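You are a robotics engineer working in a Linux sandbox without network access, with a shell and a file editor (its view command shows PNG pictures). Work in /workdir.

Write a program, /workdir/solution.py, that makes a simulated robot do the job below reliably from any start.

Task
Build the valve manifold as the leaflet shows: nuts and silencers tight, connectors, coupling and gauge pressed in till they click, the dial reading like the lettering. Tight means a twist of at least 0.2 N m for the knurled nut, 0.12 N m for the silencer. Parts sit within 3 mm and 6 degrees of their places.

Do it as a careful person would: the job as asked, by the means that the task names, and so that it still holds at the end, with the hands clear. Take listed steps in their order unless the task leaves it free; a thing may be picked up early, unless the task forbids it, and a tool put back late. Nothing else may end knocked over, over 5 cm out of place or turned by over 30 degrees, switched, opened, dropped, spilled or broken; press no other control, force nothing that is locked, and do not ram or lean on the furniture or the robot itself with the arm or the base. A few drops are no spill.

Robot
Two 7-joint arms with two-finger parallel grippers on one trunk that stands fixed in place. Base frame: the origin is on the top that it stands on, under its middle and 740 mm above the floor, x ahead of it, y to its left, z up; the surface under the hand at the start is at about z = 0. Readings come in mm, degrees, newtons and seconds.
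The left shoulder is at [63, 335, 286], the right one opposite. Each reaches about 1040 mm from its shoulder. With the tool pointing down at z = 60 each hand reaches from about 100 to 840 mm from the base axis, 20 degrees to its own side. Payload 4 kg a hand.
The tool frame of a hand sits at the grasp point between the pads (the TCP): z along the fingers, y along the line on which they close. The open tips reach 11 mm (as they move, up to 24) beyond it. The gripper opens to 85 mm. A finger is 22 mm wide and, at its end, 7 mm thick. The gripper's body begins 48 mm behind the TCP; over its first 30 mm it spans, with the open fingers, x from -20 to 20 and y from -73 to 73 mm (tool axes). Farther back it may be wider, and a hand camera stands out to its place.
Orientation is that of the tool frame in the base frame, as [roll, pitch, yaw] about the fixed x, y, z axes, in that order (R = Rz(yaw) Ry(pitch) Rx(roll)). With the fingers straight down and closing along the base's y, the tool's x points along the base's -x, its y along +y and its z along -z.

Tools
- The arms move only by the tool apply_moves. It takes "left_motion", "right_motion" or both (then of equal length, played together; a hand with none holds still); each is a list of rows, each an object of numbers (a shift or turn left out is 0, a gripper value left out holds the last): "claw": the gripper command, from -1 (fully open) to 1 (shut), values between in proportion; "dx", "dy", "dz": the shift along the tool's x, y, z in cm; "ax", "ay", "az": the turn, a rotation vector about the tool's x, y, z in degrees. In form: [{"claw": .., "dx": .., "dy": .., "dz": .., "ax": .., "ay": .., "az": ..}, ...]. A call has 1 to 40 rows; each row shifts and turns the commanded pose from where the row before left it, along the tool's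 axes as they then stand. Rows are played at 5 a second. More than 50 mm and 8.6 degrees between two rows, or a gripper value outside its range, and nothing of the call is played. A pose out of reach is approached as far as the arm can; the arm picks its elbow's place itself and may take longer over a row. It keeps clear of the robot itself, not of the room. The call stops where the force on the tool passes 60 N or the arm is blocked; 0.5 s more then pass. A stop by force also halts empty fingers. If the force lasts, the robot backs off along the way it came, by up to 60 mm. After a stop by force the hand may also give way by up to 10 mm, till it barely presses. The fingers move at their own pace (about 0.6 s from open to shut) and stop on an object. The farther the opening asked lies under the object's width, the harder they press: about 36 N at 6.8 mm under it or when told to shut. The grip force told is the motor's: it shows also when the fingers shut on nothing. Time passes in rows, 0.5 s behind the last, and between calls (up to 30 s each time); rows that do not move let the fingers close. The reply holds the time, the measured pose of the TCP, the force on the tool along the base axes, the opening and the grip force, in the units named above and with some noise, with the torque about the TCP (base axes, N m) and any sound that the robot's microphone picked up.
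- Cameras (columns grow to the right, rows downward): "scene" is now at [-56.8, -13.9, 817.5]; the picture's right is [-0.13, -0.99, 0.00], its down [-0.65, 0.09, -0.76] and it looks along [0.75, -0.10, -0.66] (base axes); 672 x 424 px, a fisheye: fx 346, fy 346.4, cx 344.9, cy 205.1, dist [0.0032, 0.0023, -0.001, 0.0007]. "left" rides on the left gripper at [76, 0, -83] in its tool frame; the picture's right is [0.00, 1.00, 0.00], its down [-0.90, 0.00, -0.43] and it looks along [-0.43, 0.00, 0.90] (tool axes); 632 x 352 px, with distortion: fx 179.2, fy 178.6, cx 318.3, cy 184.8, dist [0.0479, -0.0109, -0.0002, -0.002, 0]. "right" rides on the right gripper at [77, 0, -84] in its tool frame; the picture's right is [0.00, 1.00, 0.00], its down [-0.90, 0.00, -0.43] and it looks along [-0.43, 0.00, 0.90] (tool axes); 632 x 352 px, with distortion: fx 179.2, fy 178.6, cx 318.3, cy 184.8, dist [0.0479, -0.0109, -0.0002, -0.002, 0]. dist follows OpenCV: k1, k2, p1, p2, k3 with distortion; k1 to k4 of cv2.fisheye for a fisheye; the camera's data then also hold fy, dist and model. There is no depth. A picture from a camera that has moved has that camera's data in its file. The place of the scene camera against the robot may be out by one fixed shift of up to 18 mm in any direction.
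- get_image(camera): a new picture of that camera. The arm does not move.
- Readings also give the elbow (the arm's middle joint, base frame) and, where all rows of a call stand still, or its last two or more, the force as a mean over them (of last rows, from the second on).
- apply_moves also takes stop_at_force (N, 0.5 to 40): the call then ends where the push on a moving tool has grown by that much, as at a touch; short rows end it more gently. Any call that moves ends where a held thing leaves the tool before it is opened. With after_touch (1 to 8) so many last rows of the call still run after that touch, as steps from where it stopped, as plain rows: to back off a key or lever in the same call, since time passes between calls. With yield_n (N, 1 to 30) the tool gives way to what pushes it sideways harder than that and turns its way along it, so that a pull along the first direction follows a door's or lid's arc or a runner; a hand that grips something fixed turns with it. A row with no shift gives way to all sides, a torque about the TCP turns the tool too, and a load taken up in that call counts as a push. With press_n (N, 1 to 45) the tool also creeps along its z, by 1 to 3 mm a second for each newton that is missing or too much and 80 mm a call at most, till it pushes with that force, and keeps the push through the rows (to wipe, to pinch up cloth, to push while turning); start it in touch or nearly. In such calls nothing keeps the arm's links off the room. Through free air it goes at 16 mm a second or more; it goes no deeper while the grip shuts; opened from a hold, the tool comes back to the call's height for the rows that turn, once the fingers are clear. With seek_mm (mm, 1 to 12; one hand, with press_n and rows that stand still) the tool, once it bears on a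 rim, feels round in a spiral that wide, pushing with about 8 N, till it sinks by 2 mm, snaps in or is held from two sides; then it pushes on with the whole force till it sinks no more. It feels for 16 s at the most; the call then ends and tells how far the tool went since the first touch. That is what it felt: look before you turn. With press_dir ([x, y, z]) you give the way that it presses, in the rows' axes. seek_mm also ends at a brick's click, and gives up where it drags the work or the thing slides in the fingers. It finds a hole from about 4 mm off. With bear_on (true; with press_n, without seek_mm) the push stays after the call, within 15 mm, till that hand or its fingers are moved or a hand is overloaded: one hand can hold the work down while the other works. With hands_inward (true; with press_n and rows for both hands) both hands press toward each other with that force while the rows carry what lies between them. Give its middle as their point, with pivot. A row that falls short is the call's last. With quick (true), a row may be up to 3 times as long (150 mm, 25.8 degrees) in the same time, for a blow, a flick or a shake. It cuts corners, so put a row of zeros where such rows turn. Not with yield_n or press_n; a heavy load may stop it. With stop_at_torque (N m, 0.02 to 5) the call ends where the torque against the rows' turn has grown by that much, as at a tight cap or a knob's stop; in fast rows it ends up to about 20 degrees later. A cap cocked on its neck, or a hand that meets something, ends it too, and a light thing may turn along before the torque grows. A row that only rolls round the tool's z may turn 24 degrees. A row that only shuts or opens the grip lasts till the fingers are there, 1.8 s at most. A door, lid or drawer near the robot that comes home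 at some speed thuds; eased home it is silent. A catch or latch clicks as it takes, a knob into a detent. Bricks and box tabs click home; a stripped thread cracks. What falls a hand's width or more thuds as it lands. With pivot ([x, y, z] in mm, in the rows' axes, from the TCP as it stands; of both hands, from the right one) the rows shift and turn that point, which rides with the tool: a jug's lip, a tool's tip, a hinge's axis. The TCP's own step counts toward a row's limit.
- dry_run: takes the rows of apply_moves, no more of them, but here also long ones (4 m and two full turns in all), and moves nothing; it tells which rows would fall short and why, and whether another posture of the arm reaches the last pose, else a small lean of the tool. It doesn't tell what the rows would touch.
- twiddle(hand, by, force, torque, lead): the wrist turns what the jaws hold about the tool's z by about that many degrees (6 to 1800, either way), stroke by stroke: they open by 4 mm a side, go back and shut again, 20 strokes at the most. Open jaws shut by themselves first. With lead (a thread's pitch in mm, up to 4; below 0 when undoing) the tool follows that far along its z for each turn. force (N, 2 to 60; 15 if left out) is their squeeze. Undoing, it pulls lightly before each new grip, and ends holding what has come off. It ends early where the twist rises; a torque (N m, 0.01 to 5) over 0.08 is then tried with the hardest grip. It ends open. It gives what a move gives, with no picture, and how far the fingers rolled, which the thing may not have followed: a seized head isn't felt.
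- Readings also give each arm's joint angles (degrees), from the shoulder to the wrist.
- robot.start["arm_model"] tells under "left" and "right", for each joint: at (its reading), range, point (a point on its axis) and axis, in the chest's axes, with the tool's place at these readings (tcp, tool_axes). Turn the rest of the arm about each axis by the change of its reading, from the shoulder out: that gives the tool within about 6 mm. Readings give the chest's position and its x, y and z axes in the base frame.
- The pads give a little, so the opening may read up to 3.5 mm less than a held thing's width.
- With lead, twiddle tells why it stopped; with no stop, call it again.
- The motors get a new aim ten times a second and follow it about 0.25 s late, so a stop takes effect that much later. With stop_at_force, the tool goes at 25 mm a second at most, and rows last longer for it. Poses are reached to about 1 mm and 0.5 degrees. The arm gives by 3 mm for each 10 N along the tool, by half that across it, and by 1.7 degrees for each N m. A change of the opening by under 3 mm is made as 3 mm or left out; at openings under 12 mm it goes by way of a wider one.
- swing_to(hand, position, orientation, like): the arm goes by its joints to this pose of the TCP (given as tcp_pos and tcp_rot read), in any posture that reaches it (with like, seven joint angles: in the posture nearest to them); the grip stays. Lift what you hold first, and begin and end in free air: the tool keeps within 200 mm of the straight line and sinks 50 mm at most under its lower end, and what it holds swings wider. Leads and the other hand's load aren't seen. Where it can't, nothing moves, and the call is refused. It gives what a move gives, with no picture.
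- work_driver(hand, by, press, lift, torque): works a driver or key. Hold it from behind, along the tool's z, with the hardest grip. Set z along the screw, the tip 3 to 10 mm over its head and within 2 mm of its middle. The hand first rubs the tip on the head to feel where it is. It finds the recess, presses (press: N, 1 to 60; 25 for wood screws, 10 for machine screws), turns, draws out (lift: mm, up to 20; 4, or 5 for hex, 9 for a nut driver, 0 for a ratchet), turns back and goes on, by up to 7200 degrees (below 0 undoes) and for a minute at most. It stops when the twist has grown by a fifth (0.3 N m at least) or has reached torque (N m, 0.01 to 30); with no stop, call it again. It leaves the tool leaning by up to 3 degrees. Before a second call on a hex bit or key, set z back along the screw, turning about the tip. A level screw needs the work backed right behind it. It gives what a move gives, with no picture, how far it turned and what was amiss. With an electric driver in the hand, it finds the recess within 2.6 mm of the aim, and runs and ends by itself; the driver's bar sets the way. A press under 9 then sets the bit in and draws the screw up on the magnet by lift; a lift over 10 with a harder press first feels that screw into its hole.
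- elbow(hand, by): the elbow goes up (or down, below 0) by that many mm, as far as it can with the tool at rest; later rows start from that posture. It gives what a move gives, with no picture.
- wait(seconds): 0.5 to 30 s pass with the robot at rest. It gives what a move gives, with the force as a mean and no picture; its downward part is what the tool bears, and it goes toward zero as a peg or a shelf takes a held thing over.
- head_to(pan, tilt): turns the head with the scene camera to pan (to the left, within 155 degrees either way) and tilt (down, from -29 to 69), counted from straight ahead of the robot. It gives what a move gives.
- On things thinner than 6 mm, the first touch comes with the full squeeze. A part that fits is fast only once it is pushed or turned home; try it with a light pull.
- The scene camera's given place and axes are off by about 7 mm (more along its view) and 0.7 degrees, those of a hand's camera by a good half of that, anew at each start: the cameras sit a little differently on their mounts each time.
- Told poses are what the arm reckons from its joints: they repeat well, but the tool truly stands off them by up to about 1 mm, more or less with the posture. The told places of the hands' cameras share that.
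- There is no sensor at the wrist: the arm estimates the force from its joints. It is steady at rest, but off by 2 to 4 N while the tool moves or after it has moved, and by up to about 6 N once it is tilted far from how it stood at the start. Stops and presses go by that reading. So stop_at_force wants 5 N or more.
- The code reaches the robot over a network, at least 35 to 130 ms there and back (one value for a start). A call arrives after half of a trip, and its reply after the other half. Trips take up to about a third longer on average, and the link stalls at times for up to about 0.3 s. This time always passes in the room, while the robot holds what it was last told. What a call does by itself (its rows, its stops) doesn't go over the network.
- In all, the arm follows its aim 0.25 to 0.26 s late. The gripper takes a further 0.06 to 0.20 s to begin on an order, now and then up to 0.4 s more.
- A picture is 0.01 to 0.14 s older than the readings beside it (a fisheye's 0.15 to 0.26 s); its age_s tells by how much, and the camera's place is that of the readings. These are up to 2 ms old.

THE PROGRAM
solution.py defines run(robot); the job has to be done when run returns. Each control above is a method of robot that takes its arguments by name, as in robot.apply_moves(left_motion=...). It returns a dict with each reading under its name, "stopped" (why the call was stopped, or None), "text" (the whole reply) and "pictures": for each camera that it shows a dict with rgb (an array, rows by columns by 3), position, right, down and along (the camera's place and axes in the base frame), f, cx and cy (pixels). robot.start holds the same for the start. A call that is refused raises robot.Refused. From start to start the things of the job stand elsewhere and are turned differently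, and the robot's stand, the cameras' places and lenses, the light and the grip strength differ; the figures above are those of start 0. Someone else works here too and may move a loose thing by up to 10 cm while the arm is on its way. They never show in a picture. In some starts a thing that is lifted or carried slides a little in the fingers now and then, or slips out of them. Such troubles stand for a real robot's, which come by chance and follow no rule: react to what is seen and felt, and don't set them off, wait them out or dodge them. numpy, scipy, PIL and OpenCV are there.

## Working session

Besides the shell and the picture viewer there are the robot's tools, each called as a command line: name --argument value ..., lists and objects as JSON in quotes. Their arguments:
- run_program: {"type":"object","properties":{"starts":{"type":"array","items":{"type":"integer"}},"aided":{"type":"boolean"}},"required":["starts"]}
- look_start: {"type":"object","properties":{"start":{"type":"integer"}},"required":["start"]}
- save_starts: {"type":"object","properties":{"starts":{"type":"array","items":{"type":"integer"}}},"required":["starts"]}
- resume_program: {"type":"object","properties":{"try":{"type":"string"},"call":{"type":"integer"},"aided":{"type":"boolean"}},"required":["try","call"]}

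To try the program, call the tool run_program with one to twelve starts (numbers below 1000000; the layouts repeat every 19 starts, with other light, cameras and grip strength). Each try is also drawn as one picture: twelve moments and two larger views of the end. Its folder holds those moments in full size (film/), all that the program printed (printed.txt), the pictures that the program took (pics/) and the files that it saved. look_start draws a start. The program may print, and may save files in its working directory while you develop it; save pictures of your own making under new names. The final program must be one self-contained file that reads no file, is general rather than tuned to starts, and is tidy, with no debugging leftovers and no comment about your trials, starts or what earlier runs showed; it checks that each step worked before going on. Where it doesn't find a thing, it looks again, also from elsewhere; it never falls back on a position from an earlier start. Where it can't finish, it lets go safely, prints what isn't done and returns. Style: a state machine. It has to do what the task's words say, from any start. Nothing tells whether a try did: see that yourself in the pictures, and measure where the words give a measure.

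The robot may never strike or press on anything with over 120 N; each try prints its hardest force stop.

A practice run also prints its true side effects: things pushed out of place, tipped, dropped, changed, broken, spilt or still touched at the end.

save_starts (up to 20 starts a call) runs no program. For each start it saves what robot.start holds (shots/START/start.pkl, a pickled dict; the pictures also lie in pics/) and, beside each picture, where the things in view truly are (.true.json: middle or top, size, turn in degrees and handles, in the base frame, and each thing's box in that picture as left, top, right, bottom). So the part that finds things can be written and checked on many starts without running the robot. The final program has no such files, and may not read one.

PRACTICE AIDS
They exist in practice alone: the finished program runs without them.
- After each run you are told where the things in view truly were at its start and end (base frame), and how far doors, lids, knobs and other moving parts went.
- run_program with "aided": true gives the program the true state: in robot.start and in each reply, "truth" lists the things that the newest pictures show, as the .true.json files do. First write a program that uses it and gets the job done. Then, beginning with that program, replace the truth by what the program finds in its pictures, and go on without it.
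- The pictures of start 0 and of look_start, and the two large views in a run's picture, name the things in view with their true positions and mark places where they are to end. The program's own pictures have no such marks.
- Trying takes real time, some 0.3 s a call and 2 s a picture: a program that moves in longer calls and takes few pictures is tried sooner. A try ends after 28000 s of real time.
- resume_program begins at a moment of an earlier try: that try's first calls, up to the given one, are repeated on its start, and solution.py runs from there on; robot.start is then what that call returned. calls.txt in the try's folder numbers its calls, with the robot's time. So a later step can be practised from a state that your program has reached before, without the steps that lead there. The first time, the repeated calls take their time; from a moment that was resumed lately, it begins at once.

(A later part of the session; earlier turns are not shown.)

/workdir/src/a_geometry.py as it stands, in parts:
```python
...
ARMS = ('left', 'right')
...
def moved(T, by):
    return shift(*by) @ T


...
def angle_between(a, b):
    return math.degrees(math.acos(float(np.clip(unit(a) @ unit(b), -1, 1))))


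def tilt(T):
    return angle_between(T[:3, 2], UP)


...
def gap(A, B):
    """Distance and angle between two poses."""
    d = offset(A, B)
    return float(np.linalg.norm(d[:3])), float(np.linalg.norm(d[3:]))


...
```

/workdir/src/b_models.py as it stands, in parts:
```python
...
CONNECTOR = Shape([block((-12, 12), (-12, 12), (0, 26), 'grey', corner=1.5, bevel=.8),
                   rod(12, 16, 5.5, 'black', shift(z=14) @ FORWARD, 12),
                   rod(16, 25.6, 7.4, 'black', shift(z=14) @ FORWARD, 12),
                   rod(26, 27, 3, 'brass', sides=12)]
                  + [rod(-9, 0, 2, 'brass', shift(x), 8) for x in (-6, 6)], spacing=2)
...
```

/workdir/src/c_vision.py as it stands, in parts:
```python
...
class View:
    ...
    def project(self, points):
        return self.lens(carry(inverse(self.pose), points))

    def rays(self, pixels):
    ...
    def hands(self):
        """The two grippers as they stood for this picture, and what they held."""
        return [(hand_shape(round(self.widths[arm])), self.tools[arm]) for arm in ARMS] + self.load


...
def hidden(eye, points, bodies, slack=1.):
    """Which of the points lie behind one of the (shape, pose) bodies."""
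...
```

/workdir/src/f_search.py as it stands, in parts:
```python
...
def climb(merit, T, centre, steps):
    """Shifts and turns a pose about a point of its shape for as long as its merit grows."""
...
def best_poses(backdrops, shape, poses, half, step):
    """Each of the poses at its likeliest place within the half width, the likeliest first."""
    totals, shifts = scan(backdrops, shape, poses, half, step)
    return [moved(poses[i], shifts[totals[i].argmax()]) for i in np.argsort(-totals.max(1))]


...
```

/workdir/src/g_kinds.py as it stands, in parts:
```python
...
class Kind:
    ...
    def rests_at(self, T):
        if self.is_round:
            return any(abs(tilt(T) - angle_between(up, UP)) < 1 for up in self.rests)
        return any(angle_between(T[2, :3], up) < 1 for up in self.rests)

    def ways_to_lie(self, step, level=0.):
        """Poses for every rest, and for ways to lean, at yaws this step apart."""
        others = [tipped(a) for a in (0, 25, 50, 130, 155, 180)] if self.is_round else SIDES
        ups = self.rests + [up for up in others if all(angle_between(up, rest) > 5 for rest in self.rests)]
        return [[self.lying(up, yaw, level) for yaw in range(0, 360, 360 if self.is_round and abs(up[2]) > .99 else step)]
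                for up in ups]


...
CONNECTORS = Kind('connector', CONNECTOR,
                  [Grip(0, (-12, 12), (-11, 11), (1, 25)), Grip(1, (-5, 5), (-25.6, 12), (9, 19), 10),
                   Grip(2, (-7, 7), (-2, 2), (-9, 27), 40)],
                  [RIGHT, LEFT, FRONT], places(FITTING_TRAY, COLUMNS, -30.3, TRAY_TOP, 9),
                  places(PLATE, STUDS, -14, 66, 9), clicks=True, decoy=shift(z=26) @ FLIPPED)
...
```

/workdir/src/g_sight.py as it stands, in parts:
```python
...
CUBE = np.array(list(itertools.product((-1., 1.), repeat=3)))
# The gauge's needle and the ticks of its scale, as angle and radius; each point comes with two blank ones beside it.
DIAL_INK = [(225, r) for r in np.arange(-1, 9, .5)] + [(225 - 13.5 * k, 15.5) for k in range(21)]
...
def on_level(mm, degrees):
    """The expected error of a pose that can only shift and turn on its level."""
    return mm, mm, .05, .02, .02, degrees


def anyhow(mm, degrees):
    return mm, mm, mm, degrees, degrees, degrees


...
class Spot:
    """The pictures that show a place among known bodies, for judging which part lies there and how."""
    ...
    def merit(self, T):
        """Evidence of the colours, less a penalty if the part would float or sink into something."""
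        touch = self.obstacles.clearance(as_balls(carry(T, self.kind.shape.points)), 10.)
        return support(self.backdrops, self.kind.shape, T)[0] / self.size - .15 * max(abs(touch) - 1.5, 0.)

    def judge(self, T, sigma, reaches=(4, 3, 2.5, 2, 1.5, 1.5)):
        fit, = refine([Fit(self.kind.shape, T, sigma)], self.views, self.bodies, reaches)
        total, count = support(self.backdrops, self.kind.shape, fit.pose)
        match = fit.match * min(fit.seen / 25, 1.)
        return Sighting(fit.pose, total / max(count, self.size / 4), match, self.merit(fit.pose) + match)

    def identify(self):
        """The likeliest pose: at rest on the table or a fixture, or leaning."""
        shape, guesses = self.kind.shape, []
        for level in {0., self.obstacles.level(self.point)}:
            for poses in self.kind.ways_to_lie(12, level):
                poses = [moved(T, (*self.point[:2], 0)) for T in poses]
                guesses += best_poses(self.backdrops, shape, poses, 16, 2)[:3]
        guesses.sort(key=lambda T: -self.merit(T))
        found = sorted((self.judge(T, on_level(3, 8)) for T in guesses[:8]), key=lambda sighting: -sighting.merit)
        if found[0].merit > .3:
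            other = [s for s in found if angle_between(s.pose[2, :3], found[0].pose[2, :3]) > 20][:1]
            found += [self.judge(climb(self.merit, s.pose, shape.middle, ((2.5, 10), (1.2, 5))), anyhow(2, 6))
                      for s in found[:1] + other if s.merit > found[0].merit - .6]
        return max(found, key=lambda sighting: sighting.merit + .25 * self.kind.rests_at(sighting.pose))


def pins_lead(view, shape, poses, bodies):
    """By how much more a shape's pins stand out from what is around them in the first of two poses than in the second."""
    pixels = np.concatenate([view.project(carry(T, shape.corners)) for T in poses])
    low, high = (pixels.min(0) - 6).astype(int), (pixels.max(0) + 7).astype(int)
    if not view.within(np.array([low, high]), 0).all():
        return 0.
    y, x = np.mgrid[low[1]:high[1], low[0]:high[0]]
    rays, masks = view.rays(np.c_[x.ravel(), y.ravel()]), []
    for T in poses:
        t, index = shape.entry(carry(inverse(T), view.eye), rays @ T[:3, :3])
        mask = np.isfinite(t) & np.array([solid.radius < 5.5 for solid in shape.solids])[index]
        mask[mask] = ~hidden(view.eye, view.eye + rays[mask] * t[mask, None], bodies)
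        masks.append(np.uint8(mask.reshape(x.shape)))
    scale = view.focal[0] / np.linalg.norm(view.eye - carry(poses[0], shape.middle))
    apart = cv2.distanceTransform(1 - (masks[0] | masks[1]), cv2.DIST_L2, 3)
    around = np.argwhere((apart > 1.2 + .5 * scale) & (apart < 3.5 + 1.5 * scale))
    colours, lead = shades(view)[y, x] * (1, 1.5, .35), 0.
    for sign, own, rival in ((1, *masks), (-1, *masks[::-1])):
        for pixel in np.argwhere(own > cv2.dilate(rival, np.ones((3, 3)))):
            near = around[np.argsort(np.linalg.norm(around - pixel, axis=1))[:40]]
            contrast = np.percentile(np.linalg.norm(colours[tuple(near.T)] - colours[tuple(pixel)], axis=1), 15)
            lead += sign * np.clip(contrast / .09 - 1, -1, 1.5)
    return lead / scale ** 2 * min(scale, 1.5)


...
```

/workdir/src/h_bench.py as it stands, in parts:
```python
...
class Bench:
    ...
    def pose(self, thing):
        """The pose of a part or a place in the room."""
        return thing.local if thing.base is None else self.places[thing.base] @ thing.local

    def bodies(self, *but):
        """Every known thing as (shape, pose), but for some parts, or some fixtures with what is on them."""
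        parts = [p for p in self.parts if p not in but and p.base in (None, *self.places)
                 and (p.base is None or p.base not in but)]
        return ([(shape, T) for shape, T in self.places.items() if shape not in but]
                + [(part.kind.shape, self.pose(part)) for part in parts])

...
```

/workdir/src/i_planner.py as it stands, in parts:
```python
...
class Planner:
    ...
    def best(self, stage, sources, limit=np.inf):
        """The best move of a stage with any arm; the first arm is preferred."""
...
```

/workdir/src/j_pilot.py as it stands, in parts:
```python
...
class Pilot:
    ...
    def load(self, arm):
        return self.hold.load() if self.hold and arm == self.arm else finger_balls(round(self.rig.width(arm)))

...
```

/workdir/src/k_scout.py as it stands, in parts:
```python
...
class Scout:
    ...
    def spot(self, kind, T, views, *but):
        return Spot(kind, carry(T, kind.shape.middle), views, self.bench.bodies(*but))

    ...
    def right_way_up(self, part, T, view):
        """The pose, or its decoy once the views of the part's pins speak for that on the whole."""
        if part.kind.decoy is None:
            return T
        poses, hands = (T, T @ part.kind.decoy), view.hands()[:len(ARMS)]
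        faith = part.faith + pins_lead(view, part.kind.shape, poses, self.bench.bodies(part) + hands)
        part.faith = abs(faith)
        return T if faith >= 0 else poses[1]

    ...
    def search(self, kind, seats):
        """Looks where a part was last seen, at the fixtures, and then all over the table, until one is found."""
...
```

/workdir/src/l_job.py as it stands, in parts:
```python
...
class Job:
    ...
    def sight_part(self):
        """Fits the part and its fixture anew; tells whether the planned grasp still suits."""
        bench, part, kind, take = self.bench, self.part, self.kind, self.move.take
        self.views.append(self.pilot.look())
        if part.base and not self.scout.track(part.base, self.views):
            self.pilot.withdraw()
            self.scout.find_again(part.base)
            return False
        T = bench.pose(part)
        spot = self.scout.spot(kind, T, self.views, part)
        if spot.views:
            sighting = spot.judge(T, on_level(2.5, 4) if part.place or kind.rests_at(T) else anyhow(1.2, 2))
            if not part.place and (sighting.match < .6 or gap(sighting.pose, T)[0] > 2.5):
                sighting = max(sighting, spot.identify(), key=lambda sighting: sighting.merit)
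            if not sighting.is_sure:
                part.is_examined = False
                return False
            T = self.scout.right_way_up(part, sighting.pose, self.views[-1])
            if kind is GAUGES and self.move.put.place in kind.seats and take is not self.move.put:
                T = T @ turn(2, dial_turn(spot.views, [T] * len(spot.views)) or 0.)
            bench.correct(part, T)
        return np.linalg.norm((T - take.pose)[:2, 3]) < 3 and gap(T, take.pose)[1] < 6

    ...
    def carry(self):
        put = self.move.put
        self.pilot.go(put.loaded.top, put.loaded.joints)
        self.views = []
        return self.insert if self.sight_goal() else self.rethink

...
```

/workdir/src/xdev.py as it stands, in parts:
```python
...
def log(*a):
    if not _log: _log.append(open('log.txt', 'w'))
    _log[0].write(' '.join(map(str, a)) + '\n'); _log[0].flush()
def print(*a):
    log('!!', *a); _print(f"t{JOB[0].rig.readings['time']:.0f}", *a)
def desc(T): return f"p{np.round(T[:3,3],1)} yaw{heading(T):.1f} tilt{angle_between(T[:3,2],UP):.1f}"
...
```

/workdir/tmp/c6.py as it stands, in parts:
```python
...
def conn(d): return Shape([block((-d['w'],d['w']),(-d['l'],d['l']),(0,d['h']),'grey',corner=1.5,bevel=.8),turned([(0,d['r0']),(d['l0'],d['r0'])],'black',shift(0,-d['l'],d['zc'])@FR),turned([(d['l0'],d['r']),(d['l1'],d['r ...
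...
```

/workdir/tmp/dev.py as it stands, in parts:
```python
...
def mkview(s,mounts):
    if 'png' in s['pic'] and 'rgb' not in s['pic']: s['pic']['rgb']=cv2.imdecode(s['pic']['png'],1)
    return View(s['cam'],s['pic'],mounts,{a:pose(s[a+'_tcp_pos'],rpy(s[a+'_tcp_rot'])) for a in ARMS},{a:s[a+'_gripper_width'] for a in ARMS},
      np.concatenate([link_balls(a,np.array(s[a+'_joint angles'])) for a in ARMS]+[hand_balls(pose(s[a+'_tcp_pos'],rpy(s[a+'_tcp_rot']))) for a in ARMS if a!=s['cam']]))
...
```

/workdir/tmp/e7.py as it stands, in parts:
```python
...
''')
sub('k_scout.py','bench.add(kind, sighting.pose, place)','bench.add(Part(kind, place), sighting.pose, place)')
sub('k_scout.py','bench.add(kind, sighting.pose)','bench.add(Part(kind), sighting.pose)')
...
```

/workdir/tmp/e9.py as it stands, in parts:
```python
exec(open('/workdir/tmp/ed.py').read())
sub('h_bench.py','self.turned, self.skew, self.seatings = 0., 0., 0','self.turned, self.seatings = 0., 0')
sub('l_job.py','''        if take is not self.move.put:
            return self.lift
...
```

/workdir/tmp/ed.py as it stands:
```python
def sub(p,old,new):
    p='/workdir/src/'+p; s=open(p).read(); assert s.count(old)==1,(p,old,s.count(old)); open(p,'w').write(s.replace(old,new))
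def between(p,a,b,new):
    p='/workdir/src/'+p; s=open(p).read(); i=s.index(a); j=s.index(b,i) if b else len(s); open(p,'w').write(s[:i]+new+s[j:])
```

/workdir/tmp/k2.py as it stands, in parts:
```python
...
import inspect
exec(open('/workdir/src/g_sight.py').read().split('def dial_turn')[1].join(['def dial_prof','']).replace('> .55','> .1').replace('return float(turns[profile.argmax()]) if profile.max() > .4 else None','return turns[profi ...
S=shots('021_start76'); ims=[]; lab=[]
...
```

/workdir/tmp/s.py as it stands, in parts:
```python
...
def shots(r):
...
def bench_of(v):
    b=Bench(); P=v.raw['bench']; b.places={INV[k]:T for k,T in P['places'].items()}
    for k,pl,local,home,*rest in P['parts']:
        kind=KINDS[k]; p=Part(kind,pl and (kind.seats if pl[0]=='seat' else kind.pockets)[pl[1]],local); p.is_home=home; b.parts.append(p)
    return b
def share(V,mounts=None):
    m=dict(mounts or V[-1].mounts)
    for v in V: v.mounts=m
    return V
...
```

```bash
cd /workdir && cat > tmp/c1.py <<'E'
# dataset: loose connectors whose pose was borne out by the following steps
exec(open('/workdir/tmp/s.py').read())
import re
D=[]
for run in sorted(glob.glob('/workdir/runs/02[13456]*')):
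    name=os.path.basename(run); S=pickle.load(open(run+'/shots.pkl','rb'))
    L=open(run+'/log.txt').read()
    blocks=re.split(r'(?=^\[\d+s c\d+\] choose)',L,flags=re.M)
    for b in blocks:
        if 'choose' not in b[:30] or '] grasp connector' not in b or 'back_off' in b or 'Setback' in b or '] release' not in b: continue
        ids=[int(x) for x in re.findall(r'look #(\d+)',b)]
        app=[i for i in ids if S[i]['tag']=='approach'][-2:]
        at=np.array([float(x) for x in re.search(r'at\[([^]]*)\]',b).group(1).split()])
        parts=[(np.linalg.norm(loc[:3,3]-at),n,loc) for n,(k,pl,loc,h) in enumerate(S[app[1]]['bench']['parts']) if k==5 and pl is None]
        if not parts or min(parts)[0]>8: continue
        _,n,T=min(parts)
        ex=[i for i in range(app[0]) if S[i]['tag']=='examine' and S[i]['kind']==5 and any(k==5 and pl is None and np.linalg.norm(carry(loc,CONNECTOR.middle)-carry(T,CONNECTOR.middle))<10 for k,pl,loc,h in S[i]['bench']['parts'])]
        ex=[i for i in ex if np.linalg.norm(mkview(S[i],S[i]['mounts']).project(T[None,:3,3])[0]-(318,185))<110][:2]
        D.append((name,n,T,app,ex))
    if name=='026_start100':
        T=[loc for k,pl,loc,h in S[120]['bench']['parts'] if k==5 and pl is None and np.linalg.norm(loc[:2,3]-(507,331))<9][0]
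        n=[n for n,p in enumerate(S[121]['bench']['parts']) if p[0]==5 and p[1] is None and np.linalg.norm(p[2][:2,3]-(507,331))<9][0]
        D+= [(name,n,T,[120,121],[]),(name,n,T,[122,123],[])]
pickle.dump(D,open('/workdir/tmp/conn.pkl','wb'))
for d in D: print(d[0],desc(d[2]),d[3],d[4])
E
python tmp/c1.py
```

```text
021_start76 p[ 367.4  -526.06   12.  ] yaw-16.85 tilt90.00 [120, 121] [113, 114]
021_start76 p[ 184.14 -385.99   12.  ] yaw-115.61 tilt90.00 [130, 131] [111, 112]
021_start76 p[351.55 -18.43  12.  ] yaw162.23 tilt90.00 [135, 136] []
021_start78 p[ 312.13 -178.84   12.  ] yaw-57.56 tilt90.00 [135, 136] [121, 122]
021_start82 p[388.73  38.35  12.  ] yaw-3.60 tilt90.00 [95, 96] [86, 87]
021_start82 p[136.35 -22.04  12.  ] yaw109.09 tilt90.00 [105, 106] [88, 89]
021_start82 p[299.91 287.79  12.  ] yaw-179.62 tilt90.00 [110, 111] []
021_start84 p[ 96.87 145.55  12.  ] yaw34.54 tilt90.00 [111, 112] [99, 100]
023_start80 p[367.59  56.13  12.  ] yaw44.25 tilt90.00 [106, 107] [94, 95]
023_start81 p[ 442.93 -212.62   12.  ] yaw104.03 tilt90.00 [98, 99] [89, 91]
023_start81 p[507.53 331.05  12.  ] yaw164.00 tilt90.00 [103, 104] []
023_start81 p[ 453.45 -323.35   12.  ] yaw-126.81 tilt90.00 [113, 114] [89, 90]
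023_start81 p[507.44 331.94  12.  ] yaw141.06 tilt90.00 [118, 119] []
023_start83 p[ 457.14 -259.93   12.  ] yaw-131.54 tilt90.00 [119, 120] [106, 107]
024_start86 p[97.71  3.17 12.  ] yaw-74.23 tilt90.00 [117, 118] [108, 109]
024_start86 p[ 112.04 -146.17   12.  ] yaw54.12 tilt90.00 [122, 123] []
024_start86 p[100.1   -3.14  12.  ] yaw120.78 tilt90.00 [143, 144] []
024_start86 p[ 270.03 -223.81   12.  ] yaw-116.00 tilt90.00 [148, 149] []
024_start87 p[239.66 -99.9   12.  ] yaw42.38 tilt90.00 [113, 114] [101, 102]
024_start87 p[ 321.36 -210.5    12.  ] yaw122.43 tilt90.00 [118, 119] []
024_start88 p[290.15 163.17  12.  ] yaw173.80 tilt90.00 [112, 113] [100, 101]
024_start88 p[417.79 171.03  12.  ] yaw-80.59 tilt90.00 [117, 118] []
025_start89 p[353.52  75.67  12.  ] yaw96.20 tilt90.00 [128, 129] [121, 122]
025_start89 p[ 261.9  -230.92   12.  ] yaw120.65 tilt90.00 [133, 134] []
025_start89 p[ 204.72 -111.49   12.  ] yaw-139.19 tilt90.00 [149, 150] []
025_start91 p[366.59  68.2   12.  ] yaw-177.61 tilt90.00 [129, 130] [115, 116]
025_start91 p[152.53 -23.46  12.  ] yaw-166.58 tilt90.00 [139, 140] [113, 114]
025_start91 p[ 130.71 -146.09   12.  ] yaw12.42 tilt90.00 [144, 145] []
026_start100 p[ 442.93 -211.48   12.  ] yaw131.66 tilt90.00 [100, 101] [91, 92]
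026_start100 p[507.34 332.13  12.  ] yaw83.66 tilt90.00 [105, 106] []
026_start100 p[ 454.16 -322.27   10.91] yaw58.89 tilt89.71 [115, 116] [91, 93]
026_start100 p[506.8 331.   12. ] yaw-90.00 tilt90.00 [120, 121] []
026_start100 p[506.8 331.   12. ] yaw-90.00 tilt90.00 [122, 123] []
026_start93 p[ 346.36 -387.14   12.  ] yaw115.67 tilt90.00 [131, 132] [124, 125]
026_start93 p[ 274.56 -122.09   12.  ] yaw128.95 tilt90.00 [143, 144] [122, 123]
026_start93 p[251.29 -74.12  12.  ] yaw173.37 tilt90.00 [148, 149] []
026_start94 p[405.33  25.2   12.  ] yaw90.91 tilt90.00 [110, 111] [101, 102]
026_start94 p[336.25 138.68  12.  ] yaw-169.63 tilt90.00 [120, 121] [103, 104]
026_start94 p[408.84 475.73  12.  ] yaw176.12 tilt90.00 [125, 126] []
026_start95 p[ 366.02 -501.64   12.  ] yaw-75.15 tilt90.00 [129, 130] [118, 119]
026_start95 p[ 182.87 -386.18   12.  ] yaw-114.16 tilt90.00 [139, 140] [120, 121]
026_start95 p[229.1   -2.34  12.  ] yaw127.54 tilt90.00 [144, 145] []
```

```bash
cd /workdir && cat > tmp/c2.py <<'E'
exec(open('/workdir/tmp/s.py').read())
D=pickle.load(open('/workdir/tmp/conn.pkl','rb')); half=int(sys.argv[1]); OUT=[]
def cands(self):
    shape, guesses = self.kind.shape, []
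    for level in {0., self.obstacles.level(self.point)}:
        for poses in self.kind.ways_to_lie(12, level):
            poses = [moved(T, (*self.point[:2], 0)) for T in poses]
            guesses += best_poses(self.backdrops, shape, poses, 16, 2)[:3]
    guesses.sort(key=lambda T: -self.merit(T))
    found = sorted((self.judge(T, on_level(3, 8)) for T in guesses[:8]), key=lambda sighting: -sighting.merit)
    if found[0].merit > .3:
        other = [s for s in found if angle_between(s.pose[2, :3], found[0].pose[2, :3]) > 20][:1]
        found += [self.judge(climb(self.merit, s.pose, shape.middle, ((2.5, 10), (1.2, 5))), anyhow(2, 6))
                  for s in found[:1] + other if s.merit > found[0].merit - .6]
    return found
def err(T,R): return min(gap(T,R)[1],gap(T@CONNECTORS.decoy,R)[1])
last=None
for name,n,T,app,ex in D[half::2]:
    if name!=last: S=shots(name); last=name
    for ids in (app[:1],app,ex):
        if not ids: continue
        V=share([S[i] for i in ids]); b=bench_of(S[app[1]]); part=b.parts[n]
        sp=Spot(CONNECTORS,carry(T,CONNECTOR.middle),V,b.bodies(part))
        if not sp.views: continue
        F=cands(sp); best=max(F,key=lambda s:s.merit+.25*CONNECTORS.rests_at(s.pose))
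        OUT.append((name,n,T,ids,app,[(s.pose,s.colour,s.match,s.merit) for s in F]))
        right=[s for s in F if err(s.pose,T)<15]; wrong=[s for s in F if err(s.pose,T)>30]
        f=lambda s:s.merit+.25*CONNECTORS.rests_at(s.pose)
        lead=max(map(f,right),default=-9)-max(map(f,wrong),default=-9)
        if lead<.3: print(name,ids,f'err{err(best.pose,T):.0f} lead{lead:.2f} c{best.colour:.1f} m{best.match:.2f}',flush=True)
pickle.dump(OUT,open(f'/workdir/tmp/conn{half}.pkl','wb')); print(len(OUT))
E
(python tmp/c2.py 0 > tmp/c2_0.txt 2>&1 & python tmp/c2.py 1 > tmp/c2_1.txt 2>&1; wait); cat tmp/c2_?.txt
```

```text
021_start76 [120] err0 lead0.01 c2.3 m0.75
021_start76 [120, 121] err180 lead-0.03 c2.3 m0.83
021_start76 [113, 114] err180 lead-0.03 c2.0 m0.90
021_start76 [135] err3 lead0.12 c2.4 m0.86
021_start76 [135, 136] err2 lead0.03 c2.5 m0.75
021_start82 [95] err0 lead0.25 c2.9 m0.80
021_start82 [95, 96] err1 lead0.25 c2.8 m0.77
021_start82 [86, 87] err1 lead0.24 c1.7 m0.87
021_start82 [110] err61 lead-11.74 c2.7 m0.69
021_start82 [110, 111] err73 lead-11.64 c2.6 m0.63
023_start80 [106] err1 lead0.27 c2.8 m0.89
023_start80 [106, 107] err1 lead0.02 c2.6 m0.75
023_start81 [103] err2 lead0.14 c2.2 m0.80
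023_start81 [103, 104] err1 lead0.20 c2.1 m0.84
023_start81 [118] err0 lead0.10 c2.2 m0.81
023_start81 [118, 119] err0 lead0.20 c2.2 m0.81
024_start86 [143, 144] err1 lead0.28 c2.0 m0.85
024_start87 [113] err3 lead0.13 c2.2 m0.74
024_start88 [100, 101] err1 lead0.01 c1.9 m0.79
025_start89 [128] err1 lead0.20 c2.0 m0.94
025_start89 [128, 129] err2 lead0.22 c2.0 m0.81
025_start89 [121, 122] err1 lead0.15 c1.9 m0.81
025_start89 [149] err4 lead0.28 c2.6 m0.83
025_start89 [149, 150] err4 lead0.02 c2.6 m0.71
025_start91 [139] err1 lead0.21 c2.6 m0.90
025_start91 [113, 114] err1 lead0.26 c2.6 m0.75
026_start100 [100] err0 lead0.24 c1.9 m0.93
026_start100 [115] err1 lead0.22 c1.4 m0.79
026_start100 [91, 93] err1 lead0.28 c2.1 m0.81
026_start100 [122] err90 lead-0.05 c2.6 m0.54
026_start100 [122, 123] err2 lead0.09 c1.9 m0.74
026_start93 [143] err90 lead-11.75 c2.4 m0.59
026_start94 [110] err92 lead-0.01 c3.0 m0.71
026_start94 [110, 111] err1 lead0.16 c2.7 m0.83
026_start94 [101, 102] err0 lead0.20 c2.0 m0.79
026_start94 [125] err2 lead0.19 c2.8 m0.77
026_start94 [125, 126] err5 lead0.01 c2.6 m0.73
026_start95 [139, 140] err1 lead0.18 c1.9 m0.78
026_start95 [120, 121] err0 lead0.19 c1.9 m0.87
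55
021_start76 [130, 131] err1 lead0.27 c1.7 m0.85
021_start76 [111, 112] err1 lead0.23 c1.9 m0.88
021_start78 [121, 122] err1 lead0.30 c2.1 m0.77
021_start82 [88, 89] err1 lead0.26 c1.5 m0.91
021_start84 [99, 100] err0 lead0.06 c2.0 m0.77
023_start81 [98] err3 lead0.27 c2.3 m0.82
023_start83 [119] err1 lead0.25 c2.3 m0.95
023_start83 [119, 120] err0 lead0.22 c2.3 m0.90
023_start83 [106, 107] err97 lead-11.81 c2.6 m0.50
024_start86 [122] err12 lead0.11 c2.5 m0.74
024_start88 [117] err1 lead0.08 c2.5 m0.83
024_start88 [117, 118] err1 lead0.11 c2.5 m0.76
025_start91 [115, 116] err0 lead0.24 c2.1 m0.85
025_start91 [144, 145] err1 lead0.28 c2.7 m0.74
026_start100 [105] err90 lead-0.08 c2.8 m0.58
026_start100 [105, 106] err2 lead0.22 c2.1 m0.81
026_start100 [120] err91 lead-0.35 c2.8 m0.60
026_start100 [120, 121] err94 lead-0.13 c2.8 m0.57
026_start93 [131] err2 lead0.20 c2.5 m0.80
026_start93 [131, 132] err2 lead0.27 c2.6 m0.77
026_start93 [148, 149] err2 lead0.28 c2.7 m0.75
026_start94 [120] err0 lead0.28 c2.4 m0.89
026_start95 [129, 130] err2 lead0.25 c2.9 m0.72
026_start95 [118, 119] err180 lead-0.02 c2.1 m0.74
026_start95 [144, 145] err2 lead0.24 c2.6 m0.78
53
```

```bash
cd /workdir && cat > tmp/c3.py <<'E'
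exec(open('/workdir/tmp/s.py').read())
O=sorted(pickle.load(open('/workdir/tmp/conn0.pkl','rb'))+pickle.load(open('/workdir/tmp/conn1.pkl','rb')),key=lambda o:o[0])
def err(T,R): return gap(T,R)[1]
last=None; R=[]
for name,n,T,ids,app,F in O:
    if name!=last: S=shots(name); last=name
    V=share([S[i] for i in ids]); b=bench_of(S[app[1]]); part=b.parts[n]
    f=lambda s:s[3]+.25*CONNECTORS.rests_at(s[0])
    right=[s for s in F if err(s[0],T)<15]; wrong=sorted([s for s in F if err(s[0],T)>30],key=lambda s:-f(s))
    if not right: print(name,ids,'no right'); continue
    r=max(right,key=f); seen=[]
    for w in wrong:
        if f(w)<f(r)-.5 or any(err(w[0],x)<20 for x in seen): continue
        seen.append(w[0]); t=time.time()
        lead=[pins_lead(v,CONNECTOR,(r[0],w[0]),b.bodies(part)+v.hands()[:2]) for v in V]
        R.append((f(r)-f(w),np.mean(lead),err(w[0],T),CONNECTORS.rests_at(w[0]),name,ids,r[2]-w[2]))
R.sort(key=lambda r:r[0]+.01*r[1])
for r in R[:28]: print(f'{r[0]:.2f} pins{r[1]:.0f} err{r[2]:.0f} rest{int(r[3])} {r[4][-3:]} {r[5]} dm{r[6]:.2f}')
print(len(R),np.percentile([r[1] for r in R],[0,5,25,50,75,100]),time.time()-t)
E
python tmp/c3.py
```

```text
021_start82 [110] no right
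021_start82 [110, 111] no right
023_start83 [106, 107] no right
026_start93 [143] no right
-0.03 pins-24 err180 rest1 t76 [113, 114] dm-0.14
-0.03 pins-21 err180 rest1 t76 [120, 121] dm-0.07
0.01 pins-22 err180 rest1 t76 [120] dm-0.07
-0.32 pins13 err84 rest0 100 [120] dm-0.13
-0.35 pins21 err91 rest0 100 [120] dm-0.01
-0.08 pins18 err90 rest0 100 [105] dm0.22
-0.02 pins20 err180 rest1 t95 [118, 119] dm0.08
-0.01 pins22 err92 rest0 t94 [110] dm0.14
0.03 pins20 err88 rest0 t76 [135, 136] dm0.10
0.14 pins12 err84 rest0 100 [105] dm0.31
-0.05 pins34 err90 rest0 100 [122] dm0.28
0.12 pins17 err80 rest0 t76 [135] dm0.31
0.08 pins23 err89 rest0 100 [122] dm0.20
0.13 pins17 err95 rest0 t88 [117] dm0.14
-0.13 pins44 err94 rest0 100 [120, 121] dm0.10
0.08 pins23 err88 rest0 t88 [117] dm0.20
0.01 pins31 err85 rest0 t94 [125, 126] dm0.13
0.19 pins16 err92 rest0 t94 [125] dm0.09
0.24 pins11 err180 rest1 t76 [135, 136] dm0.16
0.26 pins9 err180 rest1 100 [122] dm0.17
0.29 pins8 err90 rest0 t76 [135] dm0.27
0.20 pins18 err93 rest0 t93 [131] dm0.11
0.28 pins11 err180 rest1 t86 [143, 144] dm0.13
0.09 pins29 err77 rest0 t94 [110] dm0.26
0.11 pins28 err82 rest0 t86 [122] dm0.21
0.27 pins13 err90 rest0 t86 [122] dm0.02
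0.31 pins9 err30 rest0 t82 [95] dm0.11
0.35 pins7 err180 rest1 t76 [135] dm0.27
168 [-24.46   9.8   26.21  44.52  71.03 137.55] 0.016351938247680664
```

```bash
cd /workdir && cp -r src tmp/src_026 && cat > tmp/e1.py <<'E'
exec(open('/workdir/tmp/ed.py').read())
between('g_sight.py','    def identify(self):','def pins_lead','''    def identify(self, *rivals):
        """The likeliest pose: at rest on the table or a fixture, or leaning; or that of a rival sighting."""
        kind, guesses = self.kind, []
        for level in {0., self.obstacles.level(self.point)}:
            for poses in kind.ways_to_lie(12, level):
                poses = [moved(T, (*self.point[:2], 0)) for T in poses]
                guesses += best_poses(self.backdrops, kind.shape, poses, 16, 2)[:3]
        guesses.sort(key=lambda T: -self.merit(T) - REST_BONUS * kind.rests_at(T))
        found = sorted((self.judge(T, on_level(3, 8)) for T in guesses[:10]), key=lambda sighting: -sighting.merit)
        if found[0].merit > .3:
            other = [s for s in found if angle_between(s.pose[2, :3], found[0].pose[2, :3]) > 20][:1]
            found += [self.judge(climb(self.merit, s.pose, kind.shape.middle, ((2.5, 10), (1.2, 5))), anyhow(2, 6))
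                      for s in found[:1] + other if s.merit > found[0].merit - .6]
        return max([*found, *rivals], key=lambda sighting: sighting.merit + REST_BONUS * kind.rests_at(sighting.pose)
                   + .02 * self.pins_lead(sighting.pose, found[0].pose))

    def pins_lead(self, *poses):
        if self.kind.decoy is None:
            return 0.
        leads = [pins_lead(view, self.kind.shape, poses, self.bodies + view.hands()[:len(ARMS)]) for view in self.views]
        return np.clip(np.mean(leads), -30, 30)


''')
sub('g_sight.py',"# The gauge's needle","REST_BONUS = .25\n# The gauge's needle")
sub('l_job.py',"sighting = max(sighting, spot.identify(), key=lambda sighting: sighting.merit)","sighting = spot.identify(sighting)")
E
cat tmp/ed.py; python tmp/e1.py; sed -n 55,80p src/g_sight.py; cat tmp/dev.py | head -20
cat > tmp/c4.py <<'E'
exec(open('/workdir/tmp/s.py').read())
D=pickle.load(open('/workdir/tmp/conn.pkl','rb')); half=int(sys.argv[1]); c=0
last=None; t=time.time()
for name,n,T,app,ex in D[half::2]:
    if name!=last: S=shots(name); last=name
    for ids in (app[:1],app,ex):
        if not ids: continue
        V=share([S[i] for i in ids]); b=bench_of(S[app[1]]); part=b.parts[n]
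        sp=Spot(CONNECTORS,carry(T,CONNECTOR.middle),V,b.bodies(part))
        if not sp.views: continue
        best=sp.identify(); c+=1
        if gap(best.pose,T)[1]>7: print(name,ids,f'err{gap(best.pose,T)[1]:.0f} c{best.colour:.1f} m{best.match:.2f} tilt{tilt(best.pose):.0f}',flush=True)
print(c,time.time()-t)
E
(python tmp/c4.py 0 > tmp/c2_0.txt 2>&1 & python tmp/c4.py 1 > tmp/c2_1.txt 2>&1; wait); cat tmp/c2_?.txt
```

```text
def sub(p,old,new):
    p='/workdir/src/'+p; s=open(p).read(); assert s.count(old)==1,(p,old,s.count(old)); open(p,'w').write(s.replace(old,new))
def between(p,a,b,new):
    p='/workdir/src/'+p; s=open(p).read(); i=s.index(a); j=s.index(b,i) if b else len(s); open(p,'w').write(s[:i]+new+s[j:])
        return Sighting(fit.pose, total / max(count, self.size / 4), match, self.merit(fit.pose) + match)

    def identify(self, *rivals):
        """The likeliest pose: at rest on the table or a fixture, or leaning; or that of a rival sighting."""
        kind, guesses = self.kind, []
        for level in {0., self.obstacles.level(self.point)}:
            for poses in kind.ways_to_lie(12, level):
                poses = [moved(T, (*self.point[:2], 0)) for T in poses]
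                guesses += best_poses(self.backdrops, kind.shape, poses, 16, 2)[:3]
        guesses.sort(key=lambda T: -self.merit(T) - REST_BONUS * kind.rests_at(T))
        found = sorted((self.judge(T, on_level(3, 8)) for T in guesses[:10]), key=lambda sighting: -sighting.merit)
        if found[0].merit > .3:
            other = [s for s in found if angle_between(s.pose[2, :3], found[0].pose[2, :3]) > 20][:1]
            found += [self.judge(climb(self.merit, s.pose, kind.shape.middle, ((2.5, 10), (1.2, 5))), anyhow(2, 6))
                      for s in found[:1] + other if s.merit > found[0].merit - .6]
        return max([*found, *rivals], key=lambda sighting: sighting.merit + REST_BONUS * kind.rests_at(sighting.pose)
                   + .02 * self.pins_lead(sighting.pose, found[0].pose))

    def pins_lead(self, *poses):
        if self.kind.decoy is None:
            return 0.
        leads = [pins_lead(view, self.kind.shape, poses, self.bodies + view.hands()[:len(ARMS)]) for view in self.views]
        return np.clip(np.mean(leads), -30, 30)


def pins_lead(view, shape, poses, bodies):
import sys,pickle,time,glob,os
import numpy as np
np.set_printoptions(precision=2,suppress=True,linewidth=170)
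for f in sorted(glob.glob('/workdir/src/[a-l]_*.py')): exec(compile(open(f).read(),f,'exec'))
def rpy(a): return Rotation.from_euler('xyz',a,degrees=True).as_matrix()
def mkview(s,mounts):
    if 'png' in s['pic'] and 'rgb' not in s['pic']: s['pic']['rgb']=cv2.imdecode(s['pic']['png'],1)
    return View(s['cam'],s['pic'],mounts,{a:pose(s[a+'_tcp_pos'],rpy(s[a+'_tcp_rot'])) for a in ARMS},{a:s[a+'_gripper_width'] for a in ARMS},
      np.concatenate([link_balls(a,np.array(s[a+'_joint angles'])) for a in ARMS]+[hand_balls(pose(s[a+'_tcp_pos'],rpy(s[a+'_tcp_rot']))) for a in ARMS if a!=s['cam']]))
def load(run,mounts=None):
    if not os.path.isdir(f'/workdir/runs/{run}'): run=os.path.basename(glob.glob(f'/workdir/runs/{run}_*')[0])
    S=pickle.load(open(f'/workdir/runs/{run}/shots.pkl','rb'))
    if mounts is None and os.path.exists(f'/workdir/runs/{run}/extra.pkl'): mounts=pickle.load(open(f'/workdir/runs/{run}/extra.pkl','rb')).get('mounts')
    mounts=mounts or {c:np.eye(4) for c in ('left','right','scene')}
    V=[mkview(s,mounts) for s in S]
    for v,s in zip(V,S): v.tag=s['tag']; v.raw=s
    return V,mounts
def overlay(view,bodies,sc=3,box=None,others=(),gain=1.,pad=25,dots=True):
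    im=view.rgb[:,:,::-1]
    if gain!=1: im=(255*(im/255.)**(1/gain)).astype(np.uint8)
021_start76 [120] err180 c2.3 m0.82 tilt90
021_start76 [120, 121] err180 c2.3 m0.83 tilt90
021_start76 [113, 114] err180 c2.0 m0.90 tilt90
021_start82 [110] err61 c2.7 m0.69 tilt90
021_start82 [110, 111] err63 c2.6 m0.63 tilt90
026_start93 [143] err180 c1.9 m0.69 tilt90
55 67.48951125144958
026_start100 [120] err84 c2.5 m0.72 tilt12
026_start95 [118, 119] err180 c2.1 m0.74 tilt90
53 63.83139133453369
```

```bash
cd /workdir && cat > tmp/e2.py <<'E'
exec(open('/workdir/tmp/ed.py').read())
between('g_sight.py','        return max([*found, *rivals]','def pins_lead(view','''        return functools.reduce(self.likelier, [*found, *rivals])

    def likelier(self, *pair):
        """The likelier of two sightings; the pins help to tell the sides of a block apart."""
        first, second = (sighting.merit + REST_BONUS * self.kind.rests_at(sighting.pose) for sighting in pair)
        if self.kind.decoy is not None and abs(first - second) < .7:
            poses = [sighting.pose for sighting in pair]
            first += .025 * np.mean([pins_lead(view, self.kind.shape, poses, self.bodies) for view in self.views])
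        return pair[int(second > first)]


''')
sub('g_sight.py',"hidden(view.eye, view.eye + rays[mask] * t[mask, None], bodies)","hidden(view.eye, view.eye + rays[mask] * t[mask, None], bodies + view.hands()[:len(ARMS)])")
sub('k_scout.py',"""        poses, hands = (T, T @ part.kind.decoy), view.hands()[:len(ARMS)]
        faith = part.faith + pins_lead(view, part.kind.shape, poses, self.bench.bodies(part) + hands)
""","""        poses = T, T @ part.kind.decoy
        faith = part.faith + pins_lead(view, part.kind.shape, poses, self.bench.bodies(part))
""")
E
python tmp/e2.py; (python tmp/c4.py 0 > tmp/c2_0.txt 2>&1 & python tmp/c4.py 1 > tmp/c2_1.txt 2>&1; wait); cat tmp/c2_?.txt; cat src/g_plan.py
```

```text
021_start76 [120] err180 c2.3 m0.82 tilt90
021_start76 [120, 121] err180 c2.3 m0.83 tilt90
021_start76 [113, 114] err180 c2.0 m0.90 tilt90
021_start82 [110] err61 c2.7 m0.69 tilt90
021_start82 [110, 111] err93 c1.8 m0.44 tilt90
55 58.64615297317505
53 55.031962394714355


# ---------------------------------------------------------------------------
# Free space: postures, views and ways through the air
# ---------------------------------------------------------------------------

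SAFE_LEVEL, WORK_MARGIN, ROOM, STROKE_STEP, FULL_STROKE = 122., 18., 3.5, 12, 168
VIEW_LEANS = ((0, 10), (0, 25), (15, 20), (30, 15), (-20, 10), (-35, 5), (-30, 20))


def down(yaw=0., pitch=0.):
    """The fingers pointing down, leaning toward the yaw by the pitch; the camera is on the other side."""
    return turn(2, yaw) @ turn(1, 180 - pitch)


def as_balls(points, radius=0.):
    return np.c_[points, np.full(len(points), radius)]


def travel(a, b):
    return float(np.abs(a - b).max())


def along_pads(tool):
    """Directions in which a hand can leave what lies between its pads, the steepest first."""
    steepest = unit(UP - tool[2, 1] * tool[:3, 1])
    return [steepest, unit(steepest - tool[:3, 2]), -tool[:3, 2]]


class Way:
    """From a tool pose along a direction to a bend, and on to a top where the hand is over everything."""

    def __init__(self, direction, bend, top, joints):
        self.direction, self.bend, self.top, self.joints = direction, bend, top, joints


class Obstacles:
    """The table with the robot's trunk and some bodies on it."""

    def __init__(self, bodies):
        self.bodies = list(bodies) + [(TRUNK, HERE)]
        self.frames = [inverse(T) for _, T in self.bodies]
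        self.middles = np.array([carry(T, shape.middle) for shape, T in self.bodies])
        self.radii = np.array([shape.radius for shape, _ in self.bodies])

    def clearance(self, balls, limit, floor=0.):
        """Least distance from the balls to the bodies and to a level, up to the limit."""
        centres, radii = balls[:, :3], balls[:, 3]
        least = min(limit, (centres[:, 2] - radii).min() - floor)
        boxed = np.clip(self.middles, centres.min(0), centres.max(0))
        for i in np.flatnonzero(np.linalg.norm(boxed - self.middles, axis=1) < self.radii + radii.max() + limit):
            shape, local = self.bodies[i][0], carry(self.frames[i], centres)
            near = np.maximum(shape.low - local, local - shape.high).max(1) - radii < least
            if near.any():
                least = min(least, (shape.distance(local[near]) - radii[near]).min())
        return least

    def level(self, point):
        """Height of the plate or tray under a point, else that of the table."""
        above = vec(point[0], point[1], 500)
        drops = [shape.solids[0].entry(carry(T, above), -UP[None])[0]
                 for (shape, _), T in zip(self.bodies, self.frames) if shape in WORK]
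        return 500 - min(drops + [500.])


class Space(Obstacles):
    """What one arm has to keep clear of."""

    def __init__(self, arm, bodies, other_arm, joints, refused=()):
        super().__init__(bodies)
        self.arm, self.other_arm, self.joints, self.tried = arm, other_arm, joints, []
        self.refused = [T for name, T in refused if name == arm]

    def arm_clearance(self, joints, load=None, limit=60., floor=0.):
        """Clearance of links and hand, and of the balls of a load (tool frame), along a list of postures."""
        balls = []
        for q in joints:
            T = forward(self.arm, q)[2]
            balls += [link_balls(self.arm, q)[2:], hand_balls(T)]
            if load is not None:
                balls.append(np.c_[carry(T, load[:, :3]), load[:, 3]])
        balls = np.concatenate(balls)
        apart = np.linalg.norm(balls[:, None, :3] - self.other_arm[:, :3], axis=2) - balls[:, 3:] - self.other_arm[:, 3]
        return min(self.clearance(balls, limit, floor), apart.min() - 15)

    def is_refused(self, T):
        """Whether the arm has failed to get to this pose, or twice to poses with the wrist at this place."""
        near = [P for P in self.refused if np.linalg.norm((T - P)[:3] @ (0, 0, -WRIST, 1)) < 60]
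        return len(near) > 1 or any((np.array(gap(T, P)) < (12, 8)).all() for P in near)

    def reaches(self, joints):
        """Whether there is a way to a posture; it is worked out once for each place of the wrist."""
        wrist = forward(self.arm, joints)[1]
        distance, answer = min(((np.linalg.norm(wrist - point), answer) for point, answer in self.tried),
                               default=(np.inf, None))
        if distance > (60 if answer else 30):
            answer = self.route(joints, finger_balls(45), WORK_MARGIN) is not None
            self.tried.append((wrist, answer))
        return answer

    def postures(self, poses, margin=8., load=None):
        """Joint angles for tool poses that follow one another, or None."""
        if any(self.is_refused(T) for T in poses):
            return None
        for swivel in (0, 25, -25, 50, -50):
            joints = [joints_for(self.arm, T, swivel) for T in poses]
            if any(q is None for q in joints) or max(travel(q, joints[0]) for q in joints) > 100:
                continue
            if self.arm_clearance(joints, load, margin) >= margin:
                return joints
        return None

    def room(self, tool, width, lift=ROOM):
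        """The room about the fingers; when lifted, that at their sides."""
        return self.clearance(as_balls(carry(tool, finger_points(round(width))) + lift * UP), ROOM)

    def way(self, tool, points, directions, depth, lowest=np.inf):
        """The way along the first of the directions in which the points come free."""
        balls = hand_balls(tool)
        least = self.clearance(as_balls(points), 1.) - .7
        lowest = min(lowest, points[:, 2].min(), (balls[:, 2] - balls[:, 3]).min())
        inward = unit((SHOULDERS[self.arm] - tool[:3, 3]) * (1, 1, 0))
        for direction, pull in itertools.product(directions, (0, 45)):
            bend = max(45., depth + 12) * direction
            top = bend + max(SAFE_LEVEL - lowest - bend[2], 0.) * UP + pull * inward
            shifts = [k * direction for k in (4, 10, 18, 30, 45)] + [(2 * bend + top) / 3, (bend + 2 * top) / 3]
            if all(self.clearance(as_balls(points + by), least) >= least for by in shifts):
                joints = self.postures([tool, moved(tool, bend), moved(tool, top)])
                if joints:
                    return Way(direction, moved(tool, bend), moved(tool, top), joints[-1])
        return None

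    def free_arc(self, tool, width):
        """How far the tool can roll back and on."""
        arc = [0, 0]
        for end, step in ((1, STROKE_STEP), (0, -STROKE_STEP)):
            while arc[1] - arc[0] < FULL_STROKE and (end or arc[1] >= 48):
                rolls = [tool @ turn(2, arc[end] + k * step) for k in (0, 1)]
                if self.room(rolls[1], width) < ROOM or not self.postures(rolls):
                    break
                arc[end] += step
        return arc

    def viewpoint(self, target, distance, load, margin, unlike=(), obliquity=10.):
        """A tool pose, with its joints, whose camera sees the target: near the present one, unlike some others."""
        options = []
        for yaw, (pitch, slant) in itertools.product(range(0, 360, 30), VIEW_LEANS):
            T = down(yaw, pitch)
            eye = target - distance * (T @ turn(1, -slant))[:3, 2]
            T = moved(T, eye - T[:3, :3] @ CAMERA)
            joints = joints_for(self.arm, T)
            if joints is not None:
                cost = travel(joints, self.joints) + 2 * abs(pitch) + 4 * abs(abs(pitch + slant) - obliquity)
                cost += sum(max(0., 130 - gap(T, P)[1]) ** 2 / 25 for P in unlike)
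                options.append((cost, len(options), T, eye))
        for _, _, T, eye in sorted(options):
            joints = self.postures([T], margin, load)
            if joints and not hidden(eye, target[None], self.bodies, 110.)[0]:
                return T, joints[0]
        return None

    def route(self, goal, load, margin, trail=()):
        """Postures between which the joints can turn evenly, from the present one to the goal; or None."""
        floor = SAFE_LEVEL - 20 - margin
        margin = self.arm_clearance([self.joints, goal], load, margin, floor) - 3

        def is_free(a, b):
            steps = np.linspace(a, b, 2 + int(travel(a, b) / 2.5))
            return all(self.arm_clearance(steps[k::3], load, margin, floor) >= margin for k in (1, 0, 2) if k < len(steps))

        if is_free(self.joints, goal):
            return [goal]
        nodes = [q for q in (*trail, *self.detours(goal)) if q is not None and is_free(q, q)]
        nodes = np.array([self.joints, goal] + nodes)
        costs, free = np.abs(nodes[:, None] - nodes).max(2) + 30, set()
        for _ in range(600):
            lengths, before = dijkstra(costs, indices=0, return_predecessors=True)
            if np.isinf(lengths[1]):
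                break
            path = [1]
            while path[0]:
                path.insert(0, before[path[0]])
            for a, b in zip(path, path[1:]):
                if (a, b) not in free and not is_free(nodes[a], nodes[b]):
                    costs[a, b] = costs[b, a] = np.inf
                    break
                free.add((a, b))
            else:
                return list(nodes[path[1:]])
        return None

    def detours(self, goal):
        """Postures beside the direct way: raised, with the fingers down, or drawn in toward the shoulder."""
        for joints in np.linspace(self.joints, goal, 3):
            _, wrist, T = forward(self.arm, joints)
            upright = pose(wrist - WRIST * UP, aligning(T[:3, 2], -UP) @ T[:3, :3])
            for by, tool, swivel in itertools.product((50, 110, 190), (T, upright), (0, 30, -30)):
                yield joints_for(self.arm, moved(tool, by * UP), swivel)
            for reach, height in itertools.product((400, 300), (250, 330, 420)):
                yield self.drawn_in(joints, reach, height)

    def drawn_in(self, joints, reach, height):
        """The hand pointing down near its shoulder, in the direction in which the wrist lies at these joints."""
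        x, y, _ = forward(self.arm, joints)[1] - SHOULDERS[self.arm]
        near = self.outward(math.degrees(math.atan2(y, x)), reach, height)
        return None if near is None else np.r_[near[:6], joints[6]]

    def outward(self, azimuth, reach, height):
        place = SHOULDERS[self.arm] * (1, 1, 0) + carry(turn(2, azimuth), (reach, 0, height))
        return joints_for(self.arm, moved(down(azimuth + 180), place))
```

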